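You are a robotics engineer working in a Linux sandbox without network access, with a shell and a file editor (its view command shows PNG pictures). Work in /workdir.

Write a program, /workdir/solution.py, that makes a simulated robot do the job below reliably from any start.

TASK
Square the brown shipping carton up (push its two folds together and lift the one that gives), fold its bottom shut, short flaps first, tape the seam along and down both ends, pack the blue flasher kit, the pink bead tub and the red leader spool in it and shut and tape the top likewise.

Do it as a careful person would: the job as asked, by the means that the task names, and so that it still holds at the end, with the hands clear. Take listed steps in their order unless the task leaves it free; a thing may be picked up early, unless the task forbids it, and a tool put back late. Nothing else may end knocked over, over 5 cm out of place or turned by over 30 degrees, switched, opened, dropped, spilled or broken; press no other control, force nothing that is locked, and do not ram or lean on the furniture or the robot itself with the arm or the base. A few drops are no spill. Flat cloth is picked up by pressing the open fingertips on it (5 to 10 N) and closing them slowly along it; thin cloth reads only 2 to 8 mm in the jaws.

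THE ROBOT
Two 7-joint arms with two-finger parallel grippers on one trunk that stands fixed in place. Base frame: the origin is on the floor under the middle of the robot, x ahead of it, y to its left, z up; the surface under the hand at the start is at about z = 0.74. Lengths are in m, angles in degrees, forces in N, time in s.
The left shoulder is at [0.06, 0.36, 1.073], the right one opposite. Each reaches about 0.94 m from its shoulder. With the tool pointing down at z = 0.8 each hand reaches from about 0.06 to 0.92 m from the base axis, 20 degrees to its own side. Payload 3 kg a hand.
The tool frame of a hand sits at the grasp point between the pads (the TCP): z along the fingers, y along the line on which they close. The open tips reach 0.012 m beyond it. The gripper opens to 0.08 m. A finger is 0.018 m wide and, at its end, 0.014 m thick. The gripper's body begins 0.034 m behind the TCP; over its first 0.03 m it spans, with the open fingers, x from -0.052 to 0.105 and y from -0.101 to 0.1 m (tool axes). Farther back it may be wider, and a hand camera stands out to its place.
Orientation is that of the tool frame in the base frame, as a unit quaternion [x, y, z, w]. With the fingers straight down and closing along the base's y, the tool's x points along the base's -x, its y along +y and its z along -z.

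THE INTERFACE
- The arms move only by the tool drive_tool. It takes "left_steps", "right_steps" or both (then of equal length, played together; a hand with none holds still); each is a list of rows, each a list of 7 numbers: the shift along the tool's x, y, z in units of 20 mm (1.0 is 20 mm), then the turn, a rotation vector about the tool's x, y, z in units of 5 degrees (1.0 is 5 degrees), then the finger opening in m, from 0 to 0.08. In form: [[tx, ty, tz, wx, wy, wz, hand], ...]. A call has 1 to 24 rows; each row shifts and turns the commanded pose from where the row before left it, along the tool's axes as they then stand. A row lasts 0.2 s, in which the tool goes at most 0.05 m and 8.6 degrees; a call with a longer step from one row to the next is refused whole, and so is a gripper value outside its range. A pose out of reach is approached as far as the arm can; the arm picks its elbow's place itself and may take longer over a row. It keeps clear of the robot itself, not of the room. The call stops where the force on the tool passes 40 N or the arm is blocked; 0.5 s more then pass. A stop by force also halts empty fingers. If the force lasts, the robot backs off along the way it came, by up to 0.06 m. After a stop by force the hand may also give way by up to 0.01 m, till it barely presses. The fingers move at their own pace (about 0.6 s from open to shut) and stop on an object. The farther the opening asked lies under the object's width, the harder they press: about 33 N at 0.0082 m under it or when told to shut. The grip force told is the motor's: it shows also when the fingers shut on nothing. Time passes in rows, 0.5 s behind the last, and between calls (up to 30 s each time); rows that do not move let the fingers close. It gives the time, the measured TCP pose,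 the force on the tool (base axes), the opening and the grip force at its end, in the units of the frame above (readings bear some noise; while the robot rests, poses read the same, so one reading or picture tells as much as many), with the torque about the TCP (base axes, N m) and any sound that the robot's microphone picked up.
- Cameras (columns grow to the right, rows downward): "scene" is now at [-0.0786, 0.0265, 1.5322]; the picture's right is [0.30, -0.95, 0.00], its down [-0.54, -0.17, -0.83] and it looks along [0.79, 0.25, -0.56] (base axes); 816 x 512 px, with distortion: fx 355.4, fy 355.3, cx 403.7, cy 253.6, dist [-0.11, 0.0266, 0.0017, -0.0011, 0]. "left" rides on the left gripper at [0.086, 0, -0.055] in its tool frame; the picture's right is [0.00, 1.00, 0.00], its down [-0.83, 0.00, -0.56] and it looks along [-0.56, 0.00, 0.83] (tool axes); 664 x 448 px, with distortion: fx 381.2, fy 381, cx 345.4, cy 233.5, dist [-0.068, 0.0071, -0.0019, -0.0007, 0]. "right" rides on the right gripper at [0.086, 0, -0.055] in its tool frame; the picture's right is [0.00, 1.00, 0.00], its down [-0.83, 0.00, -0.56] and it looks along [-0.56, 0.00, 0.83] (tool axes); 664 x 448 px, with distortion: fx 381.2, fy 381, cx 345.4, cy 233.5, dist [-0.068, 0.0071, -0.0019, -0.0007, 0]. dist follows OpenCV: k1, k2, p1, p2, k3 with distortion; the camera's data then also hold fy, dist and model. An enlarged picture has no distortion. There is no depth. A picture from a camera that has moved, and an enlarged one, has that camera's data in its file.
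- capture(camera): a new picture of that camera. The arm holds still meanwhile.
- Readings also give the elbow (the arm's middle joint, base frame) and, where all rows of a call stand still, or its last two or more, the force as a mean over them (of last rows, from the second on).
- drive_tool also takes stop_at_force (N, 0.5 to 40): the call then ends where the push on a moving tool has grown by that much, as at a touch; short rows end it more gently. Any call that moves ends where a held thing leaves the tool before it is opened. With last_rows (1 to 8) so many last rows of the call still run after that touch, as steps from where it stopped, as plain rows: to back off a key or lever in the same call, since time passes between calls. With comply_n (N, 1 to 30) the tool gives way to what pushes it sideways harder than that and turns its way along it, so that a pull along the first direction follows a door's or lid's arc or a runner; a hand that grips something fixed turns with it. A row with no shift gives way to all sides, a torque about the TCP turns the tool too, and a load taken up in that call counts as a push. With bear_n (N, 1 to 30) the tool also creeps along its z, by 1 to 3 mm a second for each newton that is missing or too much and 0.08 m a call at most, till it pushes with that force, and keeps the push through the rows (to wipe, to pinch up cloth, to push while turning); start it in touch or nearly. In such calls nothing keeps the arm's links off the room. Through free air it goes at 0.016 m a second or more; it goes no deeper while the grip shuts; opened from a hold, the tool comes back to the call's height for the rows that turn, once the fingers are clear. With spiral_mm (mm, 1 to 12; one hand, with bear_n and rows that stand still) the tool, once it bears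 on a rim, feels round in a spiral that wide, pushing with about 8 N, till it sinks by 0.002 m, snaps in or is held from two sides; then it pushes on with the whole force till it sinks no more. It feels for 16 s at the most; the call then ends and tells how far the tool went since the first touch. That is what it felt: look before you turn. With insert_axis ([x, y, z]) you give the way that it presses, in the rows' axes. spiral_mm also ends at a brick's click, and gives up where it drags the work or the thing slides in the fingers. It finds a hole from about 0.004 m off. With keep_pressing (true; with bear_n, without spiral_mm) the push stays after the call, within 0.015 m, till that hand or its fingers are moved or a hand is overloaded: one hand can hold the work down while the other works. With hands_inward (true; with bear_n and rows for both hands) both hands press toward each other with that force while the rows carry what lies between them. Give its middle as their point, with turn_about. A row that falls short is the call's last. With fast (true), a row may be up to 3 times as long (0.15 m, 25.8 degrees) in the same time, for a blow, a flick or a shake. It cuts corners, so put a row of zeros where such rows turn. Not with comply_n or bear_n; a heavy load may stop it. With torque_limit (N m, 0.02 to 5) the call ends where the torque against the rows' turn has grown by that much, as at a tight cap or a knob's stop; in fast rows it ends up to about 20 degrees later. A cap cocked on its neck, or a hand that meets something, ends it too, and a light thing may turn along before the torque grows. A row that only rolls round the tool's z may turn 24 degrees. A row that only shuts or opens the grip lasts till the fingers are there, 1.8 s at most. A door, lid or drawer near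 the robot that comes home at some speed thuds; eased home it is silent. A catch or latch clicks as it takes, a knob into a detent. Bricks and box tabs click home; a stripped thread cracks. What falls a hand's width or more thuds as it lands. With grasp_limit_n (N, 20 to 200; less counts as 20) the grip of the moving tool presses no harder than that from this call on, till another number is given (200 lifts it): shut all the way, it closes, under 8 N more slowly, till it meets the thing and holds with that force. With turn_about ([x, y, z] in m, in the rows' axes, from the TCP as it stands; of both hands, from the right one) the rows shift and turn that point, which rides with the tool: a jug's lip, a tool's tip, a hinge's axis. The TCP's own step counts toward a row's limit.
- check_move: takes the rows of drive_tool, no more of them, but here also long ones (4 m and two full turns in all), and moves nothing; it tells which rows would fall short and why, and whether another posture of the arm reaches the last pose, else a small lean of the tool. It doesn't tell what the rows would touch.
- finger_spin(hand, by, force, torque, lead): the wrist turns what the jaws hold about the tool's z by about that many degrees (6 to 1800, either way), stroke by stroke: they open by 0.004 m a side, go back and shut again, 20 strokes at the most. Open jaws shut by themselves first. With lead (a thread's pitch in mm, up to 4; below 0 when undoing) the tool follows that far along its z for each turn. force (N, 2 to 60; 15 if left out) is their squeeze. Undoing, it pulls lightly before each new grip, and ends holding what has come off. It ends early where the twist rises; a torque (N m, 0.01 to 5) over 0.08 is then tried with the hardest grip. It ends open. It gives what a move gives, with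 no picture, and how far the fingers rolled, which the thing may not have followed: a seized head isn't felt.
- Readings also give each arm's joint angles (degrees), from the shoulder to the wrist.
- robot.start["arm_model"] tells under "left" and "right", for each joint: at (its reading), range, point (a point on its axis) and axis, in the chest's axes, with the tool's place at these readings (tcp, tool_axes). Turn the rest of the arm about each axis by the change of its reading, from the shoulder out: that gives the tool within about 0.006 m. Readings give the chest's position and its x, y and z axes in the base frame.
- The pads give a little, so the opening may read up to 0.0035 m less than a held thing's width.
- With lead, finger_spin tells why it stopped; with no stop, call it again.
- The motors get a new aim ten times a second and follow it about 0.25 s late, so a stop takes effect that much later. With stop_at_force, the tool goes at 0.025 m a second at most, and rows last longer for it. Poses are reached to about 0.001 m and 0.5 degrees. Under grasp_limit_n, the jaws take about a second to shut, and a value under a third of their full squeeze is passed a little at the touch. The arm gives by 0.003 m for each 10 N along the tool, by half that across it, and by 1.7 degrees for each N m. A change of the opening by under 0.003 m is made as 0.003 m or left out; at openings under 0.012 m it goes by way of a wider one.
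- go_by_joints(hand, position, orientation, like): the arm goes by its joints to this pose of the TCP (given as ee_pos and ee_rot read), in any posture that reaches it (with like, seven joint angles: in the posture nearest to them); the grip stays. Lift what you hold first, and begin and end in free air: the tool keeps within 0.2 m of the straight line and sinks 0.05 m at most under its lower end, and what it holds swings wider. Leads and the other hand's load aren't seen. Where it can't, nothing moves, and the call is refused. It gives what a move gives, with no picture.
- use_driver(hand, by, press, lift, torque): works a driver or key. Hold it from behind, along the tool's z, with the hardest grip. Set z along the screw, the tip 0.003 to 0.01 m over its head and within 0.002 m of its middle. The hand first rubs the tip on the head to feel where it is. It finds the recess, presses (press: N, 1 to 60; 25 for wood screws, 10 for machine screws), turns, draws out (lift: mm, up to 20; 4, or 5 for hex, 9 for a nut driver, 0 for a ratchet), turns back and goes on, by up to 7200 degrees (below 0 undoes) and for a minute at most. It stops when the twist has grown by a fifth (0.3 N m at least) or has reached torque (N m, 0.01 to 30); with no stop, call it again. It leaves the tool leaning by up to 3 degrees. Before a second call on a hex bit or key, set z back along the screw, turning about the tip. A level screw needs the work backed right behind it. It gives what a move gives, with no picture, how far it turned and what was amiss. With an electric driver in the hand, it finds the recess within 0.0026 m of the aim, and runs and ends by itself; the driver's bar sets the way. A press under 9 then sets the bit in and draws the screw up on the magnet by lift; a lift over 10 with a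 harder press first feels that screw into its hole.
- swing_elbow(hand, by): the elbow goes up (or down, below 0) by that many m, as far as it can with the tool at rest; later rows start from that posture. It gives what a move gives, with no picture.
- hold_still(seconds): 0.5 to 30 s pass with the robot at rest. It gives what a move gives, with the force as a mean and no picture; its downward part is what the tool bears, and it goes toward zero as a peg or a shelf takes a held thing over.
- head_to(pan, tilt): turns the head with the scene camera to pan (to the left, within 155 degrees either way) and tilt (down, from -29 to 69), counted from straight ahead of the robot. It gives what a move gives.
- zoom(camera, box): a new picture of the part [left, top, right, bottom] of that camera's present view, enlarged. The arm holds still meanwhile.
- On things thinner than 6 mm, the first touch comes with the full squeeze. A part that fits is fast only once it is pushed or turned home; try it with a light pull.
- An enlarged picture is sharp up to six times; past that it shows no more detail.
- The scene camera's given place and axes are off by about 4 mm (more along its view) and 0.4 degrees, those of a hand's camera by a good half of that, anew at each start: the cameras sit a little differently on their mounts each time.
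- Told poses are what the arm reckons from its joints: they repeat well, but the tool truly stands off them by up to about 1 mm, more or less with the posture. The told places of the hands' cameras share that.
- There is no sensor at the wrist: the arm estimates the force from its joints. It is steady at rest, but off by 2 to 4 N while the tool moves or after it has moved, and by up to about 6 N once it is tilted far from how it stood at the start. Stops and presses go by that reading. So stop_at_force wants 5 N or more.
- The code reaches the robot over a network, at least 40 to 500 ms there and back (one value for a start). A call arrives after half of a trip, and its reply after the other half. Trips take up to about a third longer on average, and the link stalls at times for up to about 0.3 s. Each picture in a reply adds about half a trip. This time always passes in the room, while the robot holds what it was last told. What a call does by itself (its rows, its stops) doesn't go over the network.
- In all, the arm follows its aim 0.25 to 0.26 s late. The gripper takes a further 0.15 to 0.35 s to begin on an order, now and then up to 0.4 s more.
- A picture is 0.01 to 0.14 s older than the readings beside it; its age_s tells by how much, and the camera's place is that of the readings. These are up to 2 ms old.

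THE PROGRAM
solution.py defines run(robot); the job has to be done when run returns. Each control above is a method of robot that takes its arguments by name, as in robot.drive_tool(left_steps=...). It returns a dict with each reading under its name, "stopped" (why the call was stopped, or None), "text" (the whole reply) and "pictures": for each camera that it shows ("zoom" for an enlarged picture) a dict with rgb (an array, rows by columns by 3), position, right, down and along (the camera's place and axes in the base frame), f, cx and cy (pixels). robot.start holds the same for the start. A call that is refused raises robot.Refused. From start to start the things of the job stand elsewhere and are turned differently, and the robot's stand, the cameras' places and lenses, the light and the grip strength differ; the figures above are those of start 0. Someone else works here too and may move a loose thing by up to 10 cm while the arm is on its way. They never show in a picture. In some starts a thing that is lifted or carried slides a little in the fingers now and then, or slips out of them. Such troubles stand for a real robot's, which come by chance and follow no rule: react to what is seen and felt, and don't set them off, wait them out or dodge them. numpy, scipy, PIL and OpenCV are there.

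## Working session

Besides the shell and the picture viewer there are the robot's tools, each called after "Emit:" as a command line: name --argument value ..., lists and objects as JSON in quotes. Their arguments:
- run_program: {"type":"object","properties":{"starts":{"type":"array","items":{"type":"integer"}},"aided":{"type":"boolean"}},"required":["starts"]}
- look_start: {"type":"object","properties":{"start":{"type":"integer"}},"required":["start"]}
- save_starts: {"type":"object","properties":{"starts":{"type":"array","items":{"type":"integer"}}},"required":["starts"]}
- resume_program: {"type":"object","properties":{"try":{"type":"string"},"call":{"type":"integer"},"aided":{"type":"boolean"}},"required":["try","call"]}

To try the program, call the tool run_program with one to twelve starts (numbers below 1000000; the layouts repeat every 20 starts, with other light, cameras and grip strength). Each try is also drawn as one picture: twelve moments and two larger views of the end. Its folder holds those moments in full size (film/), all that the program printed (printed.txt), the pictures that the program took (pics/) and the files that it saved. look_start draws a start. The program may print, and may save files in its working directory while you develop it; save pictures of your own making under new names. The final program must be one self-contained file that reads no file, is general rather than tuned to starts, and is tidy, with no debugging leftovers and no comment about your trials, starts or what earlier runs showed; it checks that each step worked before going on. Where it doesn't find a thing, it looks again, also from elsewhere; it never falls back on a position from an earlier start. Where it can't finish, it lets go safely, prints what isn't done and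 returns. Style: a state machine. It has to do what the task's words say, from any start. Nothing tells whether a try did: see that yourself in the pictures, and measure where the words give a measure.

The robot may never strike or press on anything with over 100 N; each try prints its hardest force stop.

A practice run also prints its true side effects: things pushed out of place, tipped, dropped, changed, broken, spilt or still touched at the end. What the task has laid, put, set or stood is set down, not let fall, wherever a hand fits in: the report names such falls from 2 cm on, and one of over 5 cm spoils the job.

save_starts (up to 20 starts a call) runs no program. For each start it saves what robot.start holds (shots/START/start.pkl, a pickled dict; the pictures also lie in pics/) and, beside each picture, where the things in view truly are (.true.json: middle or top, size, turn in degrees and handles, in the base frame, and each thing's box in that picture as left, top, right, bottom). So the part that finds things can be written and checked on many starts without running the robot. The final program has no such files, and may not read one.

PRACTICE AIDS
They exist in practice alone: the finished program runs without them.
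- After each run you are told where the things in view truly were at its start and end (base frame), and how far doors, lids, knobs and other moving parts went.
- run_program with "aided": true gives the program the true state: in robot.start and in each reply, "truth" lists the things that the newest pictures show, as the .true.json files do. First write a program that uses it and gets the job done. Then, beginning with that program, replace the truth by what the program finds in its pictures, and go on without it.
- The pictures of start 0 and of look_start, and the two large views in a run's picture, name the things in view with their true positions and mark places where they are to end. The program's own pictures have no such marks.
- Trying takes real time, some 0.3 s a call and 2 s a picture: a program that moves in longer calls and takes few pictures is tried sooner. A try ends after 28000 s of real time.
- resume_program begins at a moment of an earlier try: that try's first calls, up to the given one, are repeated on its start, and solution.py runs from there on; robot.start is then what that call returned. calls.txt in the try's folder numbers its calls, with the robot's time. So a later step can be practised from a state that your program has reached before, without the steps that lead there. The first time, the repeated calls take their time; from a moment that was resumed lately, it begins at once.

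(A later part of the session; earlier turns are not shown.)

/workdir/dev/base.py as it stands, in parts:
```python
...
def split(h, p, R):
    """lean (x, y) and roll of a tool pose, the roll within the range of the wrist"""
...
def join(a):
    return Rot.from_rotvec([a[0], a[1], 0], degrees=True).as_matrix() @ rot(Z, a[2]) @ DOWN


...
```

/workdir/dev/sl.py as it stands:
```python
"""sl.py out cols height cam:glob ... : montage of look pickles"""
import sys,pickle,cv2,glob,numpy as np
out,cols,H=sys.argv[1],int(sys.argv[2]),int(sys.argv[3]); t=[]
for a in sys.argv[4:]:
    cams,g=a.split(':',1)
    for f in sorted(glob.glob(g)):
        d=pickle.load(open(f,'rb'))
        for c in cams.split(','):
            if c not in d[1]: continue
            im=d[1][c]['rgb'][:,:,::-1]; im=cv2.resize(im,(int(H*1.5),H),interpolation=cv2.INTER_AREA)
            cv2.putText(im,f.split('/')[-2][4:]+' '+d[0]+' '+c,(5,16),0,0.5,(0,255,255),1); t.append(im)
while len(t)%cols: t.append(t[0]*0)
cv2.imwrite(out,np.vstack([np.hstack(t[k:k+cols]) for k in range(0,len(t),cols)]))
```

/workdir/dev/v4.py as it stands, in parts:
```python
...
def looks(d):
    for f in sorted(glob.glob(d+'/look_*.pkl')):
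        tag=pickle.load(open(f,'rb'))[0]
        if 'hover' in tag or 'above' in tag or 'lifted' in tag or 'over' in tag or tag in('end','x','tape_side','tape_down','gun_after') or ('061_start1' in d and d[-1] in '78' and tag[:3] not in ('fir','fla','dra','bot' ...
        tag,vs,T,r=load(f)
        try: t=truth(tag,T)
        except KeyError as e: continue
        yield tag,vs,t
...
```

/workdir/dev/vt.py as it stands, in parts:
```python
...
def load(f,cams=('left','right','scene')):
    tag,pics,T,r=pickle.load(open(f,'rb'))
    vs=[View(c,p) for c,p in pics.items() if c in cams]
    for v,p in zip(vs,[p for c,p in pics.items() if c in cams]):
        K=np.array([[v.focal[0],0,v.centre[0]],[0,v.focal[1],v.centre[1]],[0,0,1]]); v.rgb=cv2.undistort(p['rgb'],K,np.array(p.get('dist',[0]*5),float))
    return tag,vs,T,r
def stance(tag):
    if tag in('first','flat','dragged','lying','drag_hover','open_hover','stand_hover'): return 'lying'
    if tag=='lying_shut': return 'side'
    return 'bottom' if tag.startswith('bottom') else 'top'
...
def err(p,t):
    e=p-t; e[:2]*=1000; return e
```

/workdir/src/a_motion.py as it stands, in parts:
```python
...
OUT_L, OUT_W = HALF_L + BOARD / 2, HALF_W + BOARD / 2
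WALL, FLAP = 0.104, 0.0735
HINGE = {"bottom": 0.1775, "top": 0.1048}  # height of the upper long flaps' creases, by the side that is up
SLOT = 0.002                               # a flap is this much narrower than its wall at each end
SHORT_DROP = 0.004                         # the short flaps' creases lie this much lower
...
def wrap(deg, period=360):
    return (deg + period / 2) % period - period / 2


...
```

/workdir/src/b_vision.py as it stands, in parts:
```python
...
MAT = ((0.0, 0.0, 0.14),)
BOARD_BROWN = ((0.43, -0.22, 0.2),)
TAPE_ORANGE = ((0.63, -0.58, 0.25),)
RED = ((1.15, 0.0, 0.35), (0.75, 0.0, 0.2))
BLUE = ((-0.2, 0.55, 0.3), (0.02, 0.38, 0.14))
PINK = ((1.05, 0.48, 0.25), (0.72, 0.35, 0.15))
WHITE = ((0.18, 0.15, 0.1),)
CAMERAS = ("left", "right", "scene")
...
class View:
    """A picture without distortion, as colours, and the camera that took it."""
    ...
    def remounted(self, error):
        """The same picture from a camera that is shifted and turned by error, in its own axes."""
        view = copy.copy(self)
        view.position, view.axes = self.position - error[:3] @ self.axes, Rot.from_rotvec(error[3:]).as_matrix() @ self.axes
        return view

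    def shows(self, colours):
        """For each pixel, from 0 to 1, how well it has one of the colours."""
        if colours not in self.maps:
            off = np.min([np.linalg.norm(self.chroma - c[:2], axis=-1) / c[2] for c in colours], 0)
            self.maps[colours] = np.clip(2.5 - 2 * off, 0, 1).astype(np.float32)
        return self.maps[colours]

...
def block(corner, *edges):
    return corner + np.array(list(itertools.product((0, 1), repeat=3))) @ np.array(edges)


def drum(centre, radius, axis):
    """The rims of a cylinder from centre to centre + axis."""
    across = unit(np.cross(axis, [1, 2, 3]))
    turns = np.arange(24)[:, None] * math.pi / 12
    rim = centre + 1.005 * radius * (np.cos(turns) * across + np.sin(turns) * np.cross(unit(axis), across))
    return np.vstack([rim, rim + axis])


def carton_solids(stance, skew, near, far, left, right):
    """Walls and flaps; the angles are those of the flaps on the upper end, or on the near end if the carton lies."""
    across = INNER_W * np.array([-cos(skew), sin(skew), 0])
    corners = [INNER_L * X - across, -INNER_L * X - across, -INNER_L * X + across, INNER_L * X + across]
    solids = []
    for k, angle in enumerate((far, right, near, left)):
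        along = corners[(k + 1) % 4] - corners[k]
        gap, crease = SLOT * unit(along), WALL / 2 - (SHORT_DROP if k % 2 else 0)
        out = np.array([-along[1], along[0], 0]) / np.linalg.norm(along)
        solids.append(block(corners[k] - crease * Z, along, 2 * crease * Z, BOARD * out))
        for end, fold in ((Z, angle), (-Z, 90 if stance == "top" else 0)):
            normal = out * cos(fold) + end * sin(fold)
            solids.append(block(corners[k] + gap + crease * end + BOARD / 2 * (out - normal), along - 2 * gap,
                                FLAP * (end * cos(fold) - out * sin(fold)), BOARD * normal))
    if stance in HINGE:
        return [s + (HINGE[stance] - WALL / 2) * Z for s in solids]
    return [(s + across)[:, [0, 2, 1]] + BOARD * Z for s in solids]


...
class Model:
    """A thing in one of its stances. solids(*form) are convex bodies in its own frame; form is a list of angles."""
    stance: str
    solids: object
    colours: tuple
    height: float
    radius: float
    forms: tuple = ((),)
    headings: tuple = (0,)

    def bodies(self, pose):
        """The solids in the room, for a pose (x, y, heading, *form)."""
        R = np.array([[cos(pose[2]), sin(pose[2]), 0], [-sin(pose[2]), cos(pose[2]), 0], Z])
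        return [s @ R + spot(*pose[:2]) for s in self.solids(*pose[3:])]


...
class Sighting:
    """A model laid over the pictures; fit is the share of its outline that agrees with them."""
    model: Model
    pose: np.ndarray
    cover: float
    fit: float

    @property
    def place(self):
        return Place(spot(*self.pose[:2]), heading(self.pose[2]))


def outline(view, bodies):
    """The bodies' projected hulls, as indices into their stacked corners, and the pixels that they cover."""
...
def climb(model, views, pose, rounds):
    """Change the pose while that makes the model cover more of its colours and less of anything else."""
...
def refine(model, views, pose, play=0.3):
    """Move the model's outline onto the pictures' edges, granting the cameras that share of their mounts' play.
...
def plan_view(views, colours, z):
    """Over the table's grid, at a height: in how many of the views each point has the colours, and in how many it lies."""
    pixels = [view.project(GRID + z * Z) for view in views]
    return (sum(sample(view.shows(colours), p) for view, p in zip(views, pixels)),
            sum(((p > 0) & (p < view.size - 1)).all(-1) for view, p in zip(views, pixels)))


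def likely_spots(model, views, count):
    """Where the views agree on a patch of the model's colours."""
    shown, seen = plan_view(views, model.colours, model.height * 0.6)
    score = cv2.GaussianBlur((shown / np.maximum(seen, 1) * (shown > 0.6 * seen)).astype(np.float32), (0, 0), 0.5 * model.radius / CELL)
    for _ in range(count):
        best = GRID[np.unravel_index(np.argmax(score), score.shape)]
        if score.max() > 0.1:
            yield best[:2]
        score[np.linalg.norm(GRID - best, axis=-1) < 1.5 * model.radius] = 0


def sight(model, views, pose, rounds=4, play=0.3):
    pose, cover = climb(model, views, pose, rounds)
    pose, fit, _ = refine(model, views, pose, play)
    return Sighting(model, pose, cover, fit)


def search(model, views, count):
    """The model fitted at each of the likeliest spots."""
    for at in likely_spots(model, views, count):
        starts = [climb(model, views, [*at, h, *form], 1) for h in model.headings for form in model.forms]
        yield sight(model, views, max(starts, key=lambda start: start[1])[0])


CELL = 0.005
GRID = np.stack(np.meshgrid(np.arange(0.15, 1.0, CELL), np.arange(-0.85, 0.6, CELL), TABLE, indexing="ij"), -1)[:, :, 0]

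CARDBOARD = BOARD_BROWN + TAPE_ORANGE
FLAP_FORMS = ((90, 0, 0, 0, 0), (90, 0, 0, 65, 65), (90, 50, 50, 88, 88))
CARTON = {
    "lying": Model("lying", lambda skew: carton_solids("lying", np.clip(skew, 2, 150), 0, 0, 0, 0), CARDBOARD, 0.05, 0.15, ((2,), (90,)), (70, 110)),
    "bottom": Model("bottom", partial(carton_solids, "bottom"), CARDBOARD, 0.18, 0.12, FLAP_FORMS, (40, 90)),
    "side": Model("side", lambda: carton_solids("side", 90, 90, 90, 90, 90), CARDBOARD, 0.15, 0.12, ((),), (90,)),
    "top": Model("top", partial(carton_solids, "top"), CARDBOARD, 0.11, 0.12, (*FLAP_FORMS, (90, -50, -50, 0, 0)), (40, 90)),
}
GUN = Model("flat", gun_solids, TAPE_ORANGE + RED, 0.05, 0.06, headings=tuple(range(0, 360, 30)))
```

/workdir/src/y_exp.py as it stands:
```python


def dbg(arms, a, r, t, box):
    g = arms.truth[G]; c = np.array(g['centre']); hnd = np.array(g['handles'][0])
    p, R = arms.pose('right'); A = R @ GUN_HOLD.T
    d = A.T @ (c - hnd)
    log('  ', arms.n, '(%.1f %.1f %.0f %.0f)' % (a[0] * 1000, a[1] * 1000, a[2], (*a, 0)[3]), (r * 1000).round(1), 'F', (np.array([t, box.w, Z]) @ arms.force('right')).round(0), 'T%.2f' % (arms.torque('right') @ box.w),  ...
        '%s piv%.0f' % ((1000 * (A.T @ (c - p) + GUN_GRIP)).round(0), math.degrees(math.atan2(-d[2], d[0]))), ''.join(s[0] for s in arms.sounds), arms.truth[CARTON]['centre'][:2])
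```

```bash
cd /workdir; sed -i 's/^WALL, FLAP = 0.104, 0.0735/WALL, FLAP = 0.103, 0.075/; s/^SLOT = 0.002 /SLOT = 0.003 /' src/a_motion.py; sed -i 's/return \[s + (HINGE\[stance\] - WALL \/ 2) \* Z for s in solids\]/return [s + (WALL \/ 2 + (FLAP - 0.001 if stance == "bottom" else 0)) * Z for s in solids]/' src/b_vision.py; cd dev; OMP_NUM_THREADS=1 python3 v4.py | sed 's/  */ /g' | tail -6
cat > v6.py <<'E'
# self-calibration from start pictures + first look, then errors on all looks
from vt import *
from v4 import looks
from multiprocessing import Pool
def one(d):
    L=list(looks(d)); st=pickle.load(open('../shots/%s/start.pkl'%d.split('start')[1],'rb'))
    sv=[View(c,p) for c,p in st['pictures'].items()]
    m=CARTON['lying']; tag,vs,t=L[0]; out=[]
    for views in (None,vs,vs+sv):
        M={c:np.zeros(6) for c in CAMERAS}; fit=0
        if views:
            p=climb(m,vs,[*next(likely_spots(m,vs,1)),90,2],4)[0]; p,fit,M=refine(m,views,p,1.0)
        E=[]
        for tag2,vs2,t2 in L:
            m2=CARTON[stance(tag2)]; p,f,_=refine(m2,[v.remounted(M[v.camera]) for v in vs2],t2+np.r_[0.002,0.002,[0]*(len(t2)-2)],0.5 if views else 1.0); E.append([*err(p,t2)[:3],f])
        E=np.array(E); out.append((np.median(E,0)[:2],np.abs(E[:,:2]).max(0),round(fit,2),round(float(np.median(E[:,3])),2)))
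    return d,out
if __name__=='__main__':
    cv2.setNumThreads(1); A=[]
    with Pool(2) as p:
      for d,out in p.map(one,sorted(glob.glob('../runs/06[16]_*'))):
        print(d[8:].ljust(12),*['%s %s %s %s |'%o for o in out]); A.append([o[0] for o in out])
    print(np.mean(A,0).ravel(),np.sqrt(np.mean(np.square(A),0)).ravel())
E
OMP_NUM_THREADS=1 python3 v6.py
```

```text
[[-1.1 -3.4 1. -3. 0.8 1.3]
 [ 1.6 -1.7 -1.6 -1.1 -0.4 -0.4]
 [-1.7 1.2 -1. 3.4 0.6 0.9]]
[[2.3 2.2 2.7 2.4 3.5 2.4]
 [1.7 1.8 2.7 3.9 2.5 3. ]
 [2.6 1.4 4.3 3. 3.3 3.3]]
061_start1   [-0.6  1.2] [1.4 2.4] 0 0.96 | [-0.3  1.6] [1.1 2.6] 0.98 0.96 | [-1.4  0.6] [2.3 1.4] 0.97 0.96 |
061_start17  [-1.3 -2. ] [2.4 2.6] 0 0.96 | [-1.3 -1.8] [2.4 2.7] 0.99 0.96 | [ 0.2 -0.5] [0.8 1.3] 0.98 0.96 |
061_start18  [-3.4 -3. ] [4.4 3.8] 0 0.96 | [-3.4 -2.4] [4.3 3. ] 0.98 0.96 | [-1.1 -1.8] [2.  2.2] 0.99 0.96 |
061_start4   [-0.7 -1.9] [2.4 2.4] 0 0.96 | [-1.8 -1.7] [2.7 2.7] 0.99 0.97 | [-1.1  1.4] [2.2 2.1] 0.98 0.97 |
066_start10  [-2.7 -3.2] [3.4 4.8] 0 0.97 | [-2.9 -2.7] [3.9 4.2] 0.99 0.97 | [-1.8 -0.6] [2.7 1.9] 0.98 0.97 |
066_start13  [-1.4 -0.8] [2.8 1.5] 0 0.93 | [-1.2 -0.8] [2.5 1.6] 0.99 0.94 | [-1.2  0.8] [2.5 1.5] 0.99 0.94 |
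066_start15  [-0.6  1.7] [1.2 2.9] 0 0.97 | [-0.6  2.1] [1.2 3.1] 0.99 0.96 | [ 1.2 -2.2] [1.8 2.7] 1.0 0.96 |
066_start2   [0.8 1.1] [1.2 1.9] 0 0.96 | [0.9 1.7] [1.4 2.6] 0.98 0.96 | [0.2 0.2] [0.7 0.8] 0.96 0.97 |
066_start3   [0.7 0.3] [1.6 1. ] 0 0.97 | [0.2 0.4] [0.7 1. ] 0.99 0.97 | [-0.1  1.3] [0.7 1.7] 0.98 0.97 |
066_start8   [ 1.4 -0.1] [2.1 1.2] 0 0.95 | [1.6 0.1] [2.1 1.6] 0.99 0.95 | [ 3.1 -1.3] [3.7 2.3] 0.99 0.95 |
[-0.8 -0.7 -0.9 -0.4 -0.2 -0.2] [1.6 1.8 1.7 1.7 1.4 1.2]
```

```bash
cd /workdir/dev; python3 sl.py /tmp/a.png 4 290 left:../runs/066_start13/look_*item*_above.pkl left:../runs/066_start13/look_*_over.pkl left:../runs/066_start2/look_*item*_above.pkl
```

```text
(no output)
```

View /tmp/a.png

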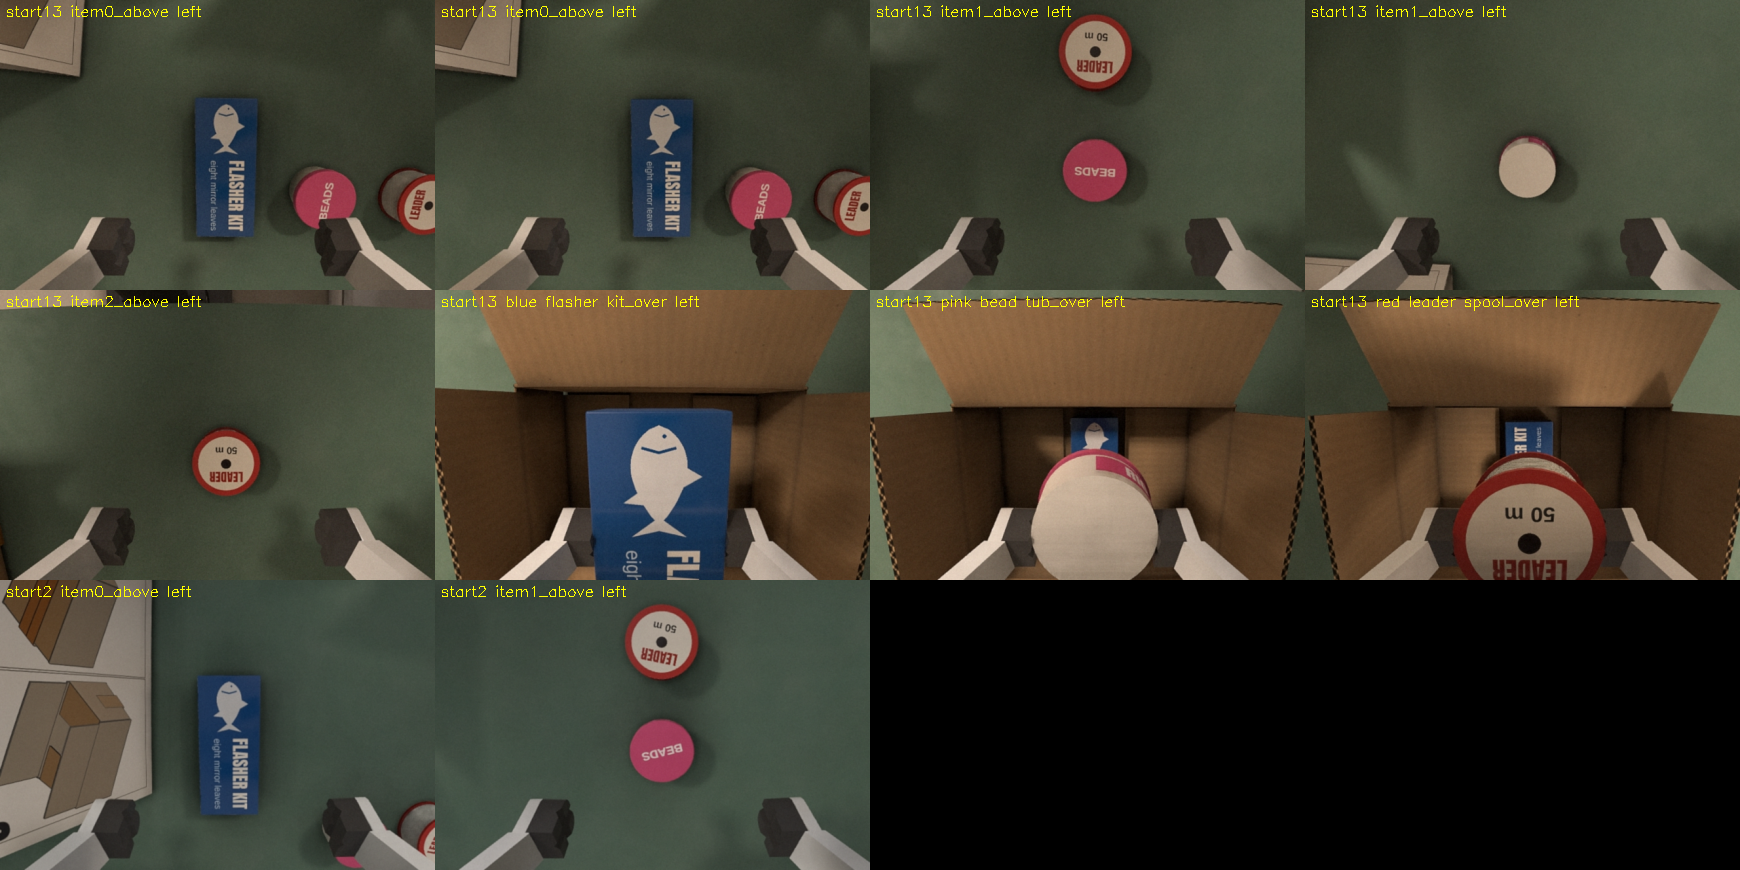

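```bash
cd /workdir; python3 - <<'E'
s=open('src/b_vision.py').read()
s=s.replace('''    forms: tuple = ((),)
    headings: tuple = (0,)
''','''    headings: tuple = (0,)
    forms: tuple = ((),)
    marks: tuple = ()  # the colours that tell it from things of its shape
''')
a=s.index("def likely_spots("); b=s.index("CELL = 0.005")
s=s[:a]+'''def likely_spots(model, views, count):
    """Where the views agree on a patch of the model's colours that has about its size."""
    shown, seen = plan_view(views, model.colours, model.height * 0.6)
    patch = (shown / np.maximum(seen, 1) * (shown > 0.6 * seen)).astype(np.float32)
    bare = (plan_view(views, MAT, 0)[0] > 0.5).astype(np.float32)
    size = model.radius / CELL
    score = cv2.GaussianBlur(patch, (0, 0), 0.5 * size) * cv2.GaussianBlur(bare, (0, 0), 1.5 * size) ** 2
    for _ in range(count):
        best = GRID[np.unravel_index(np.argmax(score), score.shape)]
        if score.max() > 0.01:
            yield best[:2]
        score[np.linalg.norm(GRID - best, axis=-1) < 1.5 * model.radius] = 0


def sight(model, views, pose, play=0.5):
    """The model fitted from a first guess."""
    pose, fit, _ = refine(model, views, climb(model, views, pose, 4)[0], play)
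    masks = [outline(view, model.bodies(pose))[1] for view in views]
    marked = max(cv2.mean(view.shows(model.marks or model.colours), mask)[0] for view, mask in zip(views, masks))
    return Sighting(model, pose, fit * min(1, marked / 0.1))


def search(models, views, play=0.5):
    """The best fit of any of a thing's models, anywhere on the table."""
    found = [Sighting(models[0], np.zeros(3), 0.0)]
    for model in models:
        for at in likely_spots(model, views, 1 if model.radius > 0.1 else 4):
            for form in model.forms:
                start = max((climb(model, views, [*at, h, *form], 1) for h in model.headings), key=lambda climbed: climbed[1])[0]
                found.append(sight(model, views, start, play))
    return max(found, key=lambda sighting: sighting.fit)


'''+s[b:]
s=s.replace("    cover: float\n","")
a=s.index("CARTON = {")
s=s[:a]+'''CARTON = {
    "lying": Model("lying", lambda skew: carton_solids("lying", np.clip(skew, 2, 150), 0, 0, 0, 0), CARDBOARD, 0.05, 0.15, (70, 110), ((2,), (90,))),
    "bottom": Model("bottom", partial(carton_solids, "bottom"), CARDBOARD, 0.18, 0.12, (40, 90), FLAP_FORMS),
    "side": Model("side", lambda: carton_solids("side", 90, 90, 90, 90, 90), CARDBOARD, 0.15, 0.12, (90,)),
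    "top": Model("top", partial(carton_solids, "top"), CARDBOARD, 0.11, 0.12, (40, 90), (*FLAP_FORMS, (90, -50, -50, 0, 0))),
}
GUN = [Model("flat", gun_solids, TAPE_ORANGE + RED, 0.05, 0.06, tuple(range(0, 360, 30)), marks=TAPE_ORANGE)]


def brick_models(length, width, height, marks):
    return [Model(stance, lambda w=w, h=h: [block(np.array([-length, -w, 0]) / 2, length * X, w * Y, h * Z)], marks + WHITE, h, 0.04,
                  (0, 45, 90, 135), marks=marks) for stance, w, h in (("flat", width, height), ("on edge", height, width))]


def drum_models(radius, height, marks):
    return [Model("upright", lambda: [drum(np.zeros(3), radius, height * Z)], marks + WHITE, height, radius, marks=marks),
            Model("rolling", lambda: [drum(np.array([0, -height / 2, radius]), radius, height * Y)], marks + WHITE, 2 * radius, radius,
                  (0, 45, 90, 135), marks=marks)]


ITEMS = {
    "blue flasher kit": brick_models(0.12, 0.05, 0.03, BLUE),
    "pink bead tub": drum_models(0.0255, 0.034, PINK),
    "red leader spool": drum_models(0.028, 0.032, RED),
}
'''
open('src/b_vision.py','w').write(s)
E
cd dev; cat > v7.py <<'E'
from vt import *
from multiprocessing import Pool
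TH={**ITEMS,'red tape gun':GUN}
def one(f):
    if f.endswith('start.pkl'):
        st=pickle.load(open(f,'rb')); vs=[View(c,p) for c,p in st['pictures'].items()]; tag='start'
        import json; T={}
        for g in glob.glob(f[:-9]+'pics/*.true.json'):
            j=json.load(open(g)); j=j if isinstance(j,list) else j.get('things',j); T.update({t['name']:t for t in j})
    else: tag,vs,T,r=load(f)
    out=[]
    for n,ms in TH.items():
        if tag[:4]=='item' and n!=list(ITEMS)[int(tag[4])] or tag[:3]=='gun' and n!='red tape gun': continue
        t0=time.time(); s=search(ms,vs,1.0); t=T.get(n)
        e=np.r_[(s.pose[:2]-t['centre'][:2])*1000,wrap(s.pose[2]-t['yaw'],360 if 'gun' in n else 180)*(n[-3:] in('kit','gun'))] if t else None
        out.append('%s %s %s %.2f %.0fs'%(n.split()[-1],s.model.stance[0],e,s.fit,time.time()-t0))
    return f.split('/')[2]+' '+tag+': '+' | '.join(out)
if __name__=='__main__':
    cv2.setNumThreads(1)
    with Pool(2) as p: print('\n'.join(p.map(one,[f for g in sys.argv[1:] for f in sorted(glob.glob(g))])))
E
OMP_NUM_THREADS=1 python3 v7.py '../runs/06[16]*/look*first.pkl' '../runs/066*/look*item*_above.pkl' '../runs/066_start1[035]/look*gun_above.pkl' | sed 's/  */ /g'
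```

```text
061_start1 first: kit f [-0.8 2.2 0.5] 0.96 1s | tub u [-1.3 1.1 -0. ] 0.91 1s | spool u [ 66.4 -609.2 0. ] 0.19 1s | gun f [-0.8 3.3 -0.4] 0.81 1s
061_start17 first: kit f [-2. -0.6 -0.7] 0.95 1s | tub u [-501. -282. -0.] 0.00 1s | spool u [-378. -290. 0.] 0.00 1s | gun f [-0.1 -1.1 0.7] 0.65 1s
061_start18 first: kit f [-4.5 -2.3 0.1] 0.96 1s | tub u [-3. -1.8 0. ] 0.82 1s | spool u [-495. -177. -0.] 0.00 1s | gun f [-1.8 -0.5 -0.1] 0.79 1s
061_start4 first: kit f [-1.5 1. 0.1] 0.96 1s | tub u [-0.2 1.2 0. ] 0.81 1s | spool u [ 32.1 -597.8 -0. ] 0.30 1s | gun f [ 1.7 -1.5 1.1] 0.71 1s
066_start10 first: kit f [-703. -218. 86.] 0.00 1s | tub u [-561. -292. -0.] 0.00 1s | spool u [-469. -279. -0.] 0.00 1s | gun f [-2.8 -4.2 0.5] 0.73 1s
066_start13 first: kit f [313.4 407.8 83.2] 0.23 1s | tub u [-475. -210. -0.] 0.00 1s | spool u [-380. -205. -0.] 0.00 1s | gun f [-0.6 2.8 -0.6] 0.82 1s
066_start15 first: kit f [-1.2 1.1 -0.2] 0.96 1s | tub u [-1.4 -0.2 0. ] 0.87 1s | spool u [-389. -128. 0.] 0.00 1s | gun f [0.2 1.7 0.5] 0.80 1s
066_start2 first: kit f [-0.9 3. 0.2] 0.97 1s | tub u [-1.7 -3.5 0. ] 0.87 1s | spool u [ -16.3 -632.1 -0. ] 0.21 1s | gun f [1.6 0.3 0.9] 0.72 1s
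066_start3 first: kit f [-747. -252. -48.] 0.00 1s | tub u [-622. -220. -0.] 0.00 1s | spool u [-539. -186. -0.] 0.00 1s | gun f [ 0.9 2.4 -1.3] 0.78 1s
066_start8 first: kit f [-568. -291. -89.] 0.00 1s | tub u [-459. -244. -0.] 0.00 1s | spool u [-376. -239. 0.] 0.00 1s | gun f [3.1 0.1 0. ] 0.80 1s
066_start10 item0_above: kit f [-1.2 0.2 0.1] 0.97 1s
066_start10 item1_above: tub u [-0.7 -0.6 -0. ] 0.87 1s
066_start10 item2_above: spool u [-1.3 -0.2 -0. ] 0.94 1s
066_start13 item0_above: kit f [ 0.1 0.1 -0.5] 0.97 1s
066_start13 item0_above: kit f [ 0.2 -0.2 0.1] 0.97 1s
066_start13 item1_above: tub u [-0.5 -1.4 0. ] 0.87 1s
066_start13 item1_above: tub u [-2.2 -1.3 -0. ] 0.77 1s
066_start13 item2_above: spool u [-380. -205. -0.] 0.00 1s
066_start2 item0_above: kit f [-1.7 0.2 0.3] 0.97 1s
066_start2 item1_above: tub u [-0.6 2.6 0. ] 0.93 1s
066_start8 item0_above: kit f [ 1.7 -2.3 -0.2] 0.97 1s
066_start8 item0_above: kit f [ 1.3 0.7 -0.5] 0.97 1s
066_start8 item1_above: tub u [-0.5 -0.9 -0. ] 0.87 1s
066_start8 item2_above: spool u [-376. -239. 0.] 0.00 1s
066_start10 gun_above: gun f [-4.3 3.5 0. ] 0.59 1s
066_start10 gun_above: gun f [-3.2 4.9 0.4] 0.42 1s
066_start10 gun_above: gun f [-3.1 4.9 0.2] 0.41 1s
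066_start10 gun_above: gun f [-3.1 4.9 -0. ] 0.46 1s
066_start13 gun_above: gun f [1.5 2.2 0.1] 0.62 1s
066_start13 gun_above: gun f [2. 1.2 0. ] 0.46 1s
066_start13 gun_above: gun f [ 1.6 0.6 -0.2] 0.49 1s
066_start13 gun_above: gun f [2.4 0.9 0.3] 0.48 1s
066_start15 gun_above: gun f [ 4.6 -0.3 0.5] 0.61 1s
066_start15 gun_above: gun f [ 5.2 -2.9 0.2] 0.51 1s
```

```bash
cd /workdir/dev; cat > v8.py <<'E'
from vt import *
rows=[]
for g in sys.argv[1:]:
    tag,vs,T,r=load(sorted(glob.glob(g))[0]); row=[]
    for v in vs:
        im=v.rgb[:,:,::-1]*0.25
        for col,bgr in ((MAT,(0,90,0)),(BOARD_BROWN,(40,80,120)),(TAPE_ORANGE,(0,190,190)),(RED,(0,0,190)),(BLUE,(190,0,0)),(PINK,(190,0,190)),(WHITE,(170,170,170))):
            im=im+v.shows(col)[...,None]*np.array(bgr)
        row.append(cv2.resize(np.clip(im,0,255).astype(np.uint8),(620,410),interpolation=cv2.INTER_AREA))
    while len(row)<3: row.append(cv2.resize(vs[0].rgb[:,:,::-1],(620,410)))
    rows.append(np.hstack(row))
cv2.imwrite('/tmp/a.png',np.vstack(rows))
E
python3 v8.py '../runs/066_start13/look*first.pkl' '../runs/066_start13/look*item2_above.pkl'
```

```text
(no output)
```

View /tmp/a.png

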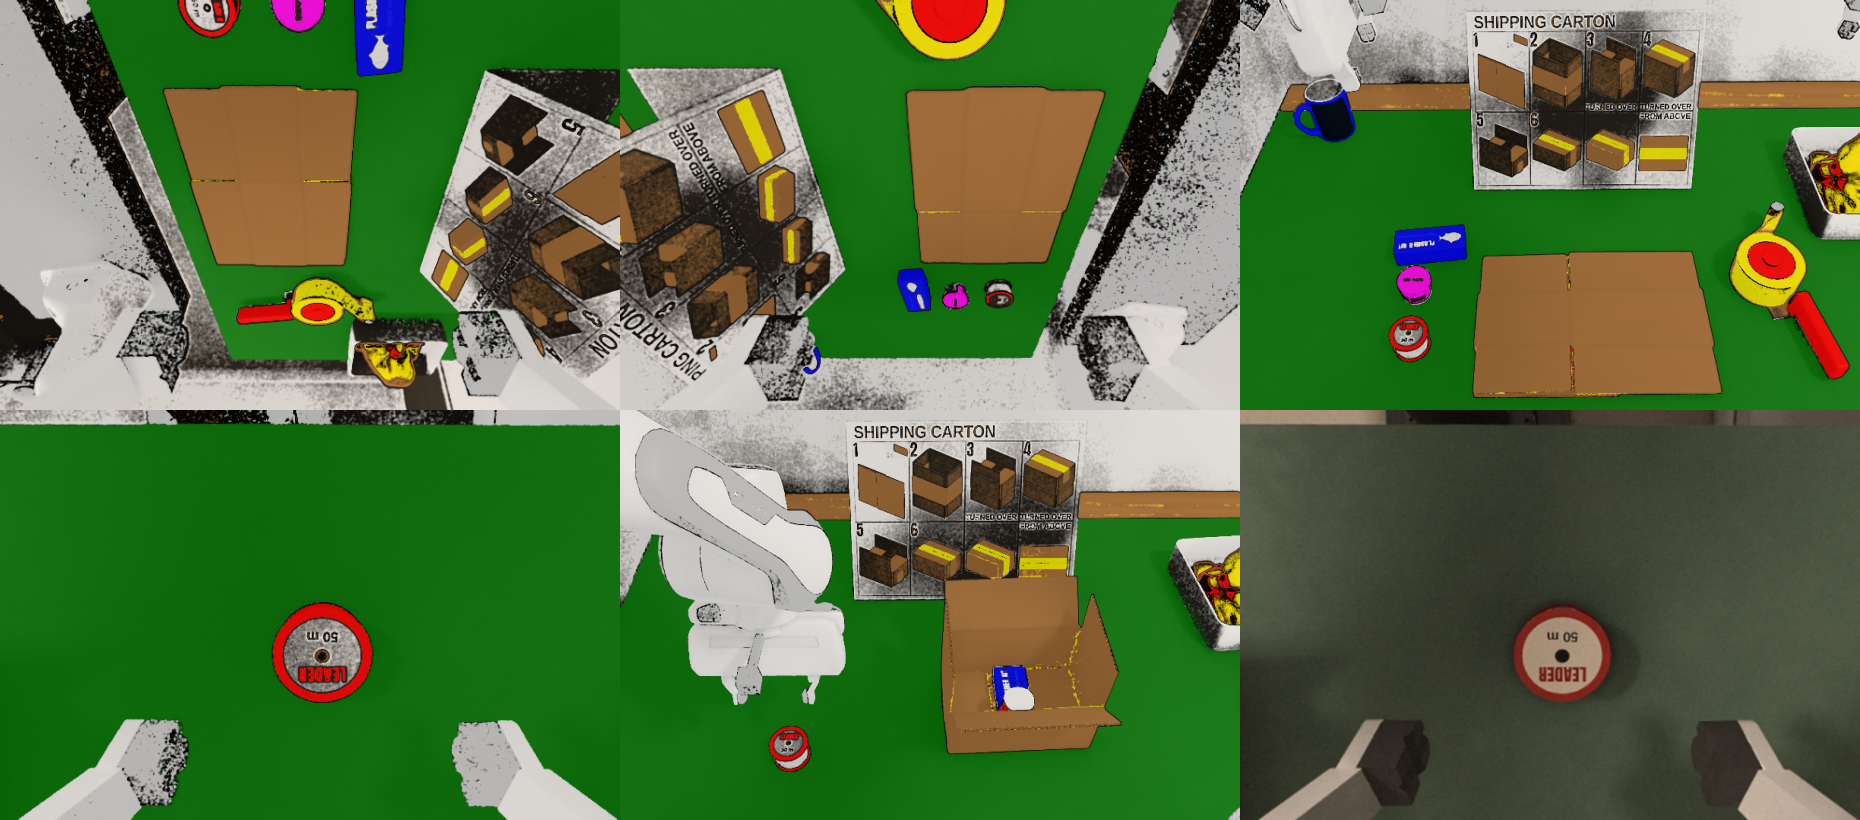

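```bash
cd /workdir; cat mk.sh; wc -l src/*; cat src/a_motion.py
```

```text
#!/bin/bash
cd /workdir; cat src/a_motion.py src/c_skills.py src/x_dev.py src/y_exp.py > solution.py; echo "def job(arms):
    $1" >> solution.py; python3 -c "import ast;ast.parse(open('solution.py').read())"
  225 src/a_motion.py
  292 src/b_vision.py
  400 src/c_skills.py
  189 src/x_dev.py
   10 src/y_exp.py
 1116 total
"""Erect a shipping carton, tape its bottom, pack three things in it and tape its top."""
import copy
import itertools
import math
from dataclasses import dataclass, replace
from functools import partial

import cv2
import numpy as np
from scipy.spatial.transform import Rotation as Rot

X, Y, Z = np.eye(3)
HANDS = ("left", "right")
SIDE = {"left": 1, "right": -1}
SHOULDER = {"left": np.array([0.06, 0.36, 0.0]), "right": np.array([0.06, -0.36, 0.0])}
DOWN = np.diag([-1.0, 1.0, -1.0])
TABLE = 0.74

# The carton: half sizes to the middle of the board, and to its outside.
HALF_L, HALF_W, BOARD = 0.1117, 0.0767, 0.0035
INNER_L, INNER_W = 0.11, 0.075
OUT_L, OUT_W = HALF_L + BOARD / 2, HALF_W + BOARD / 2
WALL, FLAP = 0.103, 0.075
HINGE = {"bottom": 0.1775, "top": 0.1048}  # height of the upper long flaps' creases, by the side that is up
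SLOT = 0.003                               # a flap is this much narrower than its wall at each end
SHORT_DROP = 0.004                         # the short flaps' creases lie this much lower

# The tape gun, in its own frame (x to the nose, z along the roller).
GUN_HEIGHT = 0.029
GUN_GRIP = np.array([-0.04, -0.0175, 0.0])
GUN_ROLLER = np.array([0.1415, -0.0505, 0.0])
ROLLER_RADIUS = 0.012
TAPE_DOWN = 0.06                           # how far the tape goes down each end


class Trouble(Exception):
    """A step did not go as planned."""


# ---------------------------------------------------------------- geometry

def sin(deg):
    return math.sin(math.radians(deg))


def cos(deg):
    return math.cos(math.radians(deg))


def unit(v):
    return np.asarray(v, float) / np.linalg.norm(v)


def rot(axis, deg):
    return Rot.from_rotvec(unit(axis) * deg, degrees=True).as_matrix()


def heading(deg):
    return np.array([cos(deg), sin(deg), 0.0])


def azimuth(v):
    return math.degrees(math.atan2(v[1], v[0]))


def wrap(deg, period=360):
    return (deg + period / 2) % period - period / 2


def spot(x, y):
    return np.array([x, y, TABLE])


def tool(z, x):
    """Tool axes with the fingers along z and the camera as nearly toward x as can be."""
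    z = unit(z)
    y = unit(np.cross(z, x))
    return np.column_stack([np.cross(y, z), y, z])


def leaning(toward, deg):
    """Straight down, tipped by deg toward a level direction."""
    return -Z * cos(deg) + toward * sin(deg)


def tip_on(R, point, normal, opening=0.0):
    """TCP at which the fingertips just touch a plane, their middle over the given point of it."""
    reach = 0.009 * abs(R[:, 0] @ normal) + (opening / 2 + 0.014) * abs(R[:, 1] @ normal)
    return point + normal * reach - 0.012 * R[:, 2]


def lean_and_roll(hand, p, R):
    """A tool pose as lean from the vertical and roll, the roll within the wrist's range."""
    axis = np.cross(-Z, R[:, 2])
    size = np.linalg.norm(axis)
    lean = axis * (math.degrees(math.atan2(size, -R[2, 2])) / size if size > 1e-9 else 0)
    roll = azimuth(Rot.from_rotvec(-lean, degrees=True).as_matrix() @ R @ -X)
    middle = azimuth(p - 0.2 * R[:, 2] - SHOULDER[hand]) - 45 * SIDE[hand]
    return np.array([lean[0], lean[1], middle + wrap(roll - middle)])


def from_lean_and_roll(a):
    return Rot.from_rotvec([a[0], a[1], 0], degrees=True).as_matrix() @ rot(Z, a[2]) @ DOWN


@dataclass
class Place:
    """Where a thing is: a point on the table and a level direction u; w is square to u, away from the robot."""
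    at: np.ndarray
    u: np.ndarray
    skew: float = 90.0

    @property
    def w(self):
        return np.cross(self.u, Z)

    def __call__(self, u=0.0, w=0.0, z=0.0):
        return self.at + u * self.u + w * self.w + z * Z

    def toward(self, end, share):
        """That share of the way to another place."""
        return Place(self.at + (end.at - self.at) * share, rot(Z, wrap(azimuth(end.u) - azimuth(self.u)) * share) @ self.u)


# ---------------------------------------------------------------- arms

class Arms:
    """Moves the hands through waypoints (position, axes[, opening]) and keeps the latest readings."""

    def __init__(self, robot):
        self.robot = robot
        self.reading = robot.start
        self.sounds = []
        if "left_ee_pos" not in self.reading:
            self.call("hold_still", seconds=0.5)
        self.opening = {h: 0.0 if self.reading[h + "_grip_force"] > 5 else min(0.08, self.width(h)) for h in HANDS}
        self.resync()

    def call(self, name, **arguments):
        reply = getattr(self.robot, name)(**arguments)
        if "left_ee_pos" in reply:
            self.reading = reply
        for line in reply["text"].split("\n"):
            if line.startswith("heard:"):
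                self.sounds += [s.strip() for s in line[6:].split(",")]
        return reply

    def pose(self, hand):
        return np.array(self.reading[hand + "_ee_pos"], float), Rot.from_quat(self.reading[hand + "_ee_rot"]).as_matrix()

    def force(self, hand):
        return np.array(self.reading[hand + "_force"], float)

    def torque(self, hand):
        return np.array(self.reading[hand + "_torque"], float)

    def width(self, hand):
        return float(self.reading[hand + "_gripper_width"])

    def resync(self):
        self.aim = {h: self.pose(h) for h in HANDS}

    def wait(self, seconds):
        self.call("hold_still", seconds=seconds)

    def plan(self, paths, step, turn):
        """Rows for the hands, which pass their k-th waypoints together."""
        ends = {h: self.aim[h] for h in paths}
        rows = {h: [] for h in paths}
        for k in range(max(map(len, paths.values()))):
            legs, count = {}, 1
            for h, path in paths.items():
                p1, R1, *opening = path[min(k, len(path) - 1)]
                p0, R0 = ends[h]
                a0, a1 = lean_and_roll(h, p0, R0), lean_and_roll(h, p1, R1)
                way = Rot.from_matrix([from_lean_and_roll(a) for a in np.linspace(a0, a1, 9)])
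                sweep = 8 * math.degrees((way[:-1].inv() * way[1:]).magnitude().max())
                count = max(count, math.ceil(np.linalg.norm(p1 - p0) / step), math.ceil(sweep / turn))
                legs[h], ends[h] = (p1 - p0, a0, a1), (p1, R1)
                self.opening[h] = opening[0] if opening else self.opening[h]
            for h, (shift, a0, a1) in legs.items():
                axes = [from_lean_and_roll(a) for a in np.linspace(a0, a1, count + 1)]
                for R, S in zip(axes, axes[1:]):
                    row = [*(R.T @ shift / count / 0.02), *(Rot.from_matrix(R.T @ S).as_rotvec(degrees=True) / 5), self.opening[h]]
                    rows[h].append([float(v) for v in row])
        return rows, ends

    def go(self, left=None, right=None, step=0.04, turn=8.0, **options):
        """Drive along the paths. Tells whether a touch that was asked for ended it; any other stop is trouble."""
        paths = {h: p if isinstance(p, list) else [p] for h, p in (("left", left), ("right", right)) if p is not None}
        rows, ends = self.plan(paths, step, turn)
        for k in range(0, max(map(len, rows.values())), 24):
            reply = self.call("drive_tool", **{h + "_steps": r[k:k + 24] for h, r in rows.items()}, **options)
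            if reply["stopped"] or "out of reach" in reply["text"]:
                self.resync()
                if "as was asked" in (reply["stopped"] or ""):
                    return True
                raise Trouble(reply["stopped"] or "a pose is out of reach")
        self.aim.update(ends)
        return False

    def move(self, hand, path, **options):
        return self.go(**{hand: path}, **options)

    def both(self, pose, values, **options):
        """Both hands along pose(side, value), side being 1 for the left hand and -1 for the right."""
        return self.go(**{h: [pose(SIDE[h], v) for v in values] for h in HANDS}, **options)

    def shifted(self, hand, by):
        return self.aim[hand][0] + by, self.aim[hand][1]

    def grip(self, hand, opening, **options):
        self.move(hand, (*self.aim[hand], opening), **options)

    def go_by_joints(self, hand, p, R):
        """Go to a pose in free air and arrive with the elbow up."""
        bearing = -SIDE[hand] * azimuth(p - SHOULDER[hand])
        like = [bearing, -15, 0, 125, 0, 70, bearing + SIDE[hand] * lean_and_roll(hand, p, R)[2]]
        reply = self.call("go_by_joints", hand=hand, position=p.tolist(), orientation=Rot.from_matrix(R).as_quat().tolist(),
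                          like=[float(v) for v in like])
        self.resync()
        if reply["stopped"]:
            raise Trouble(reply["stopped"])
```

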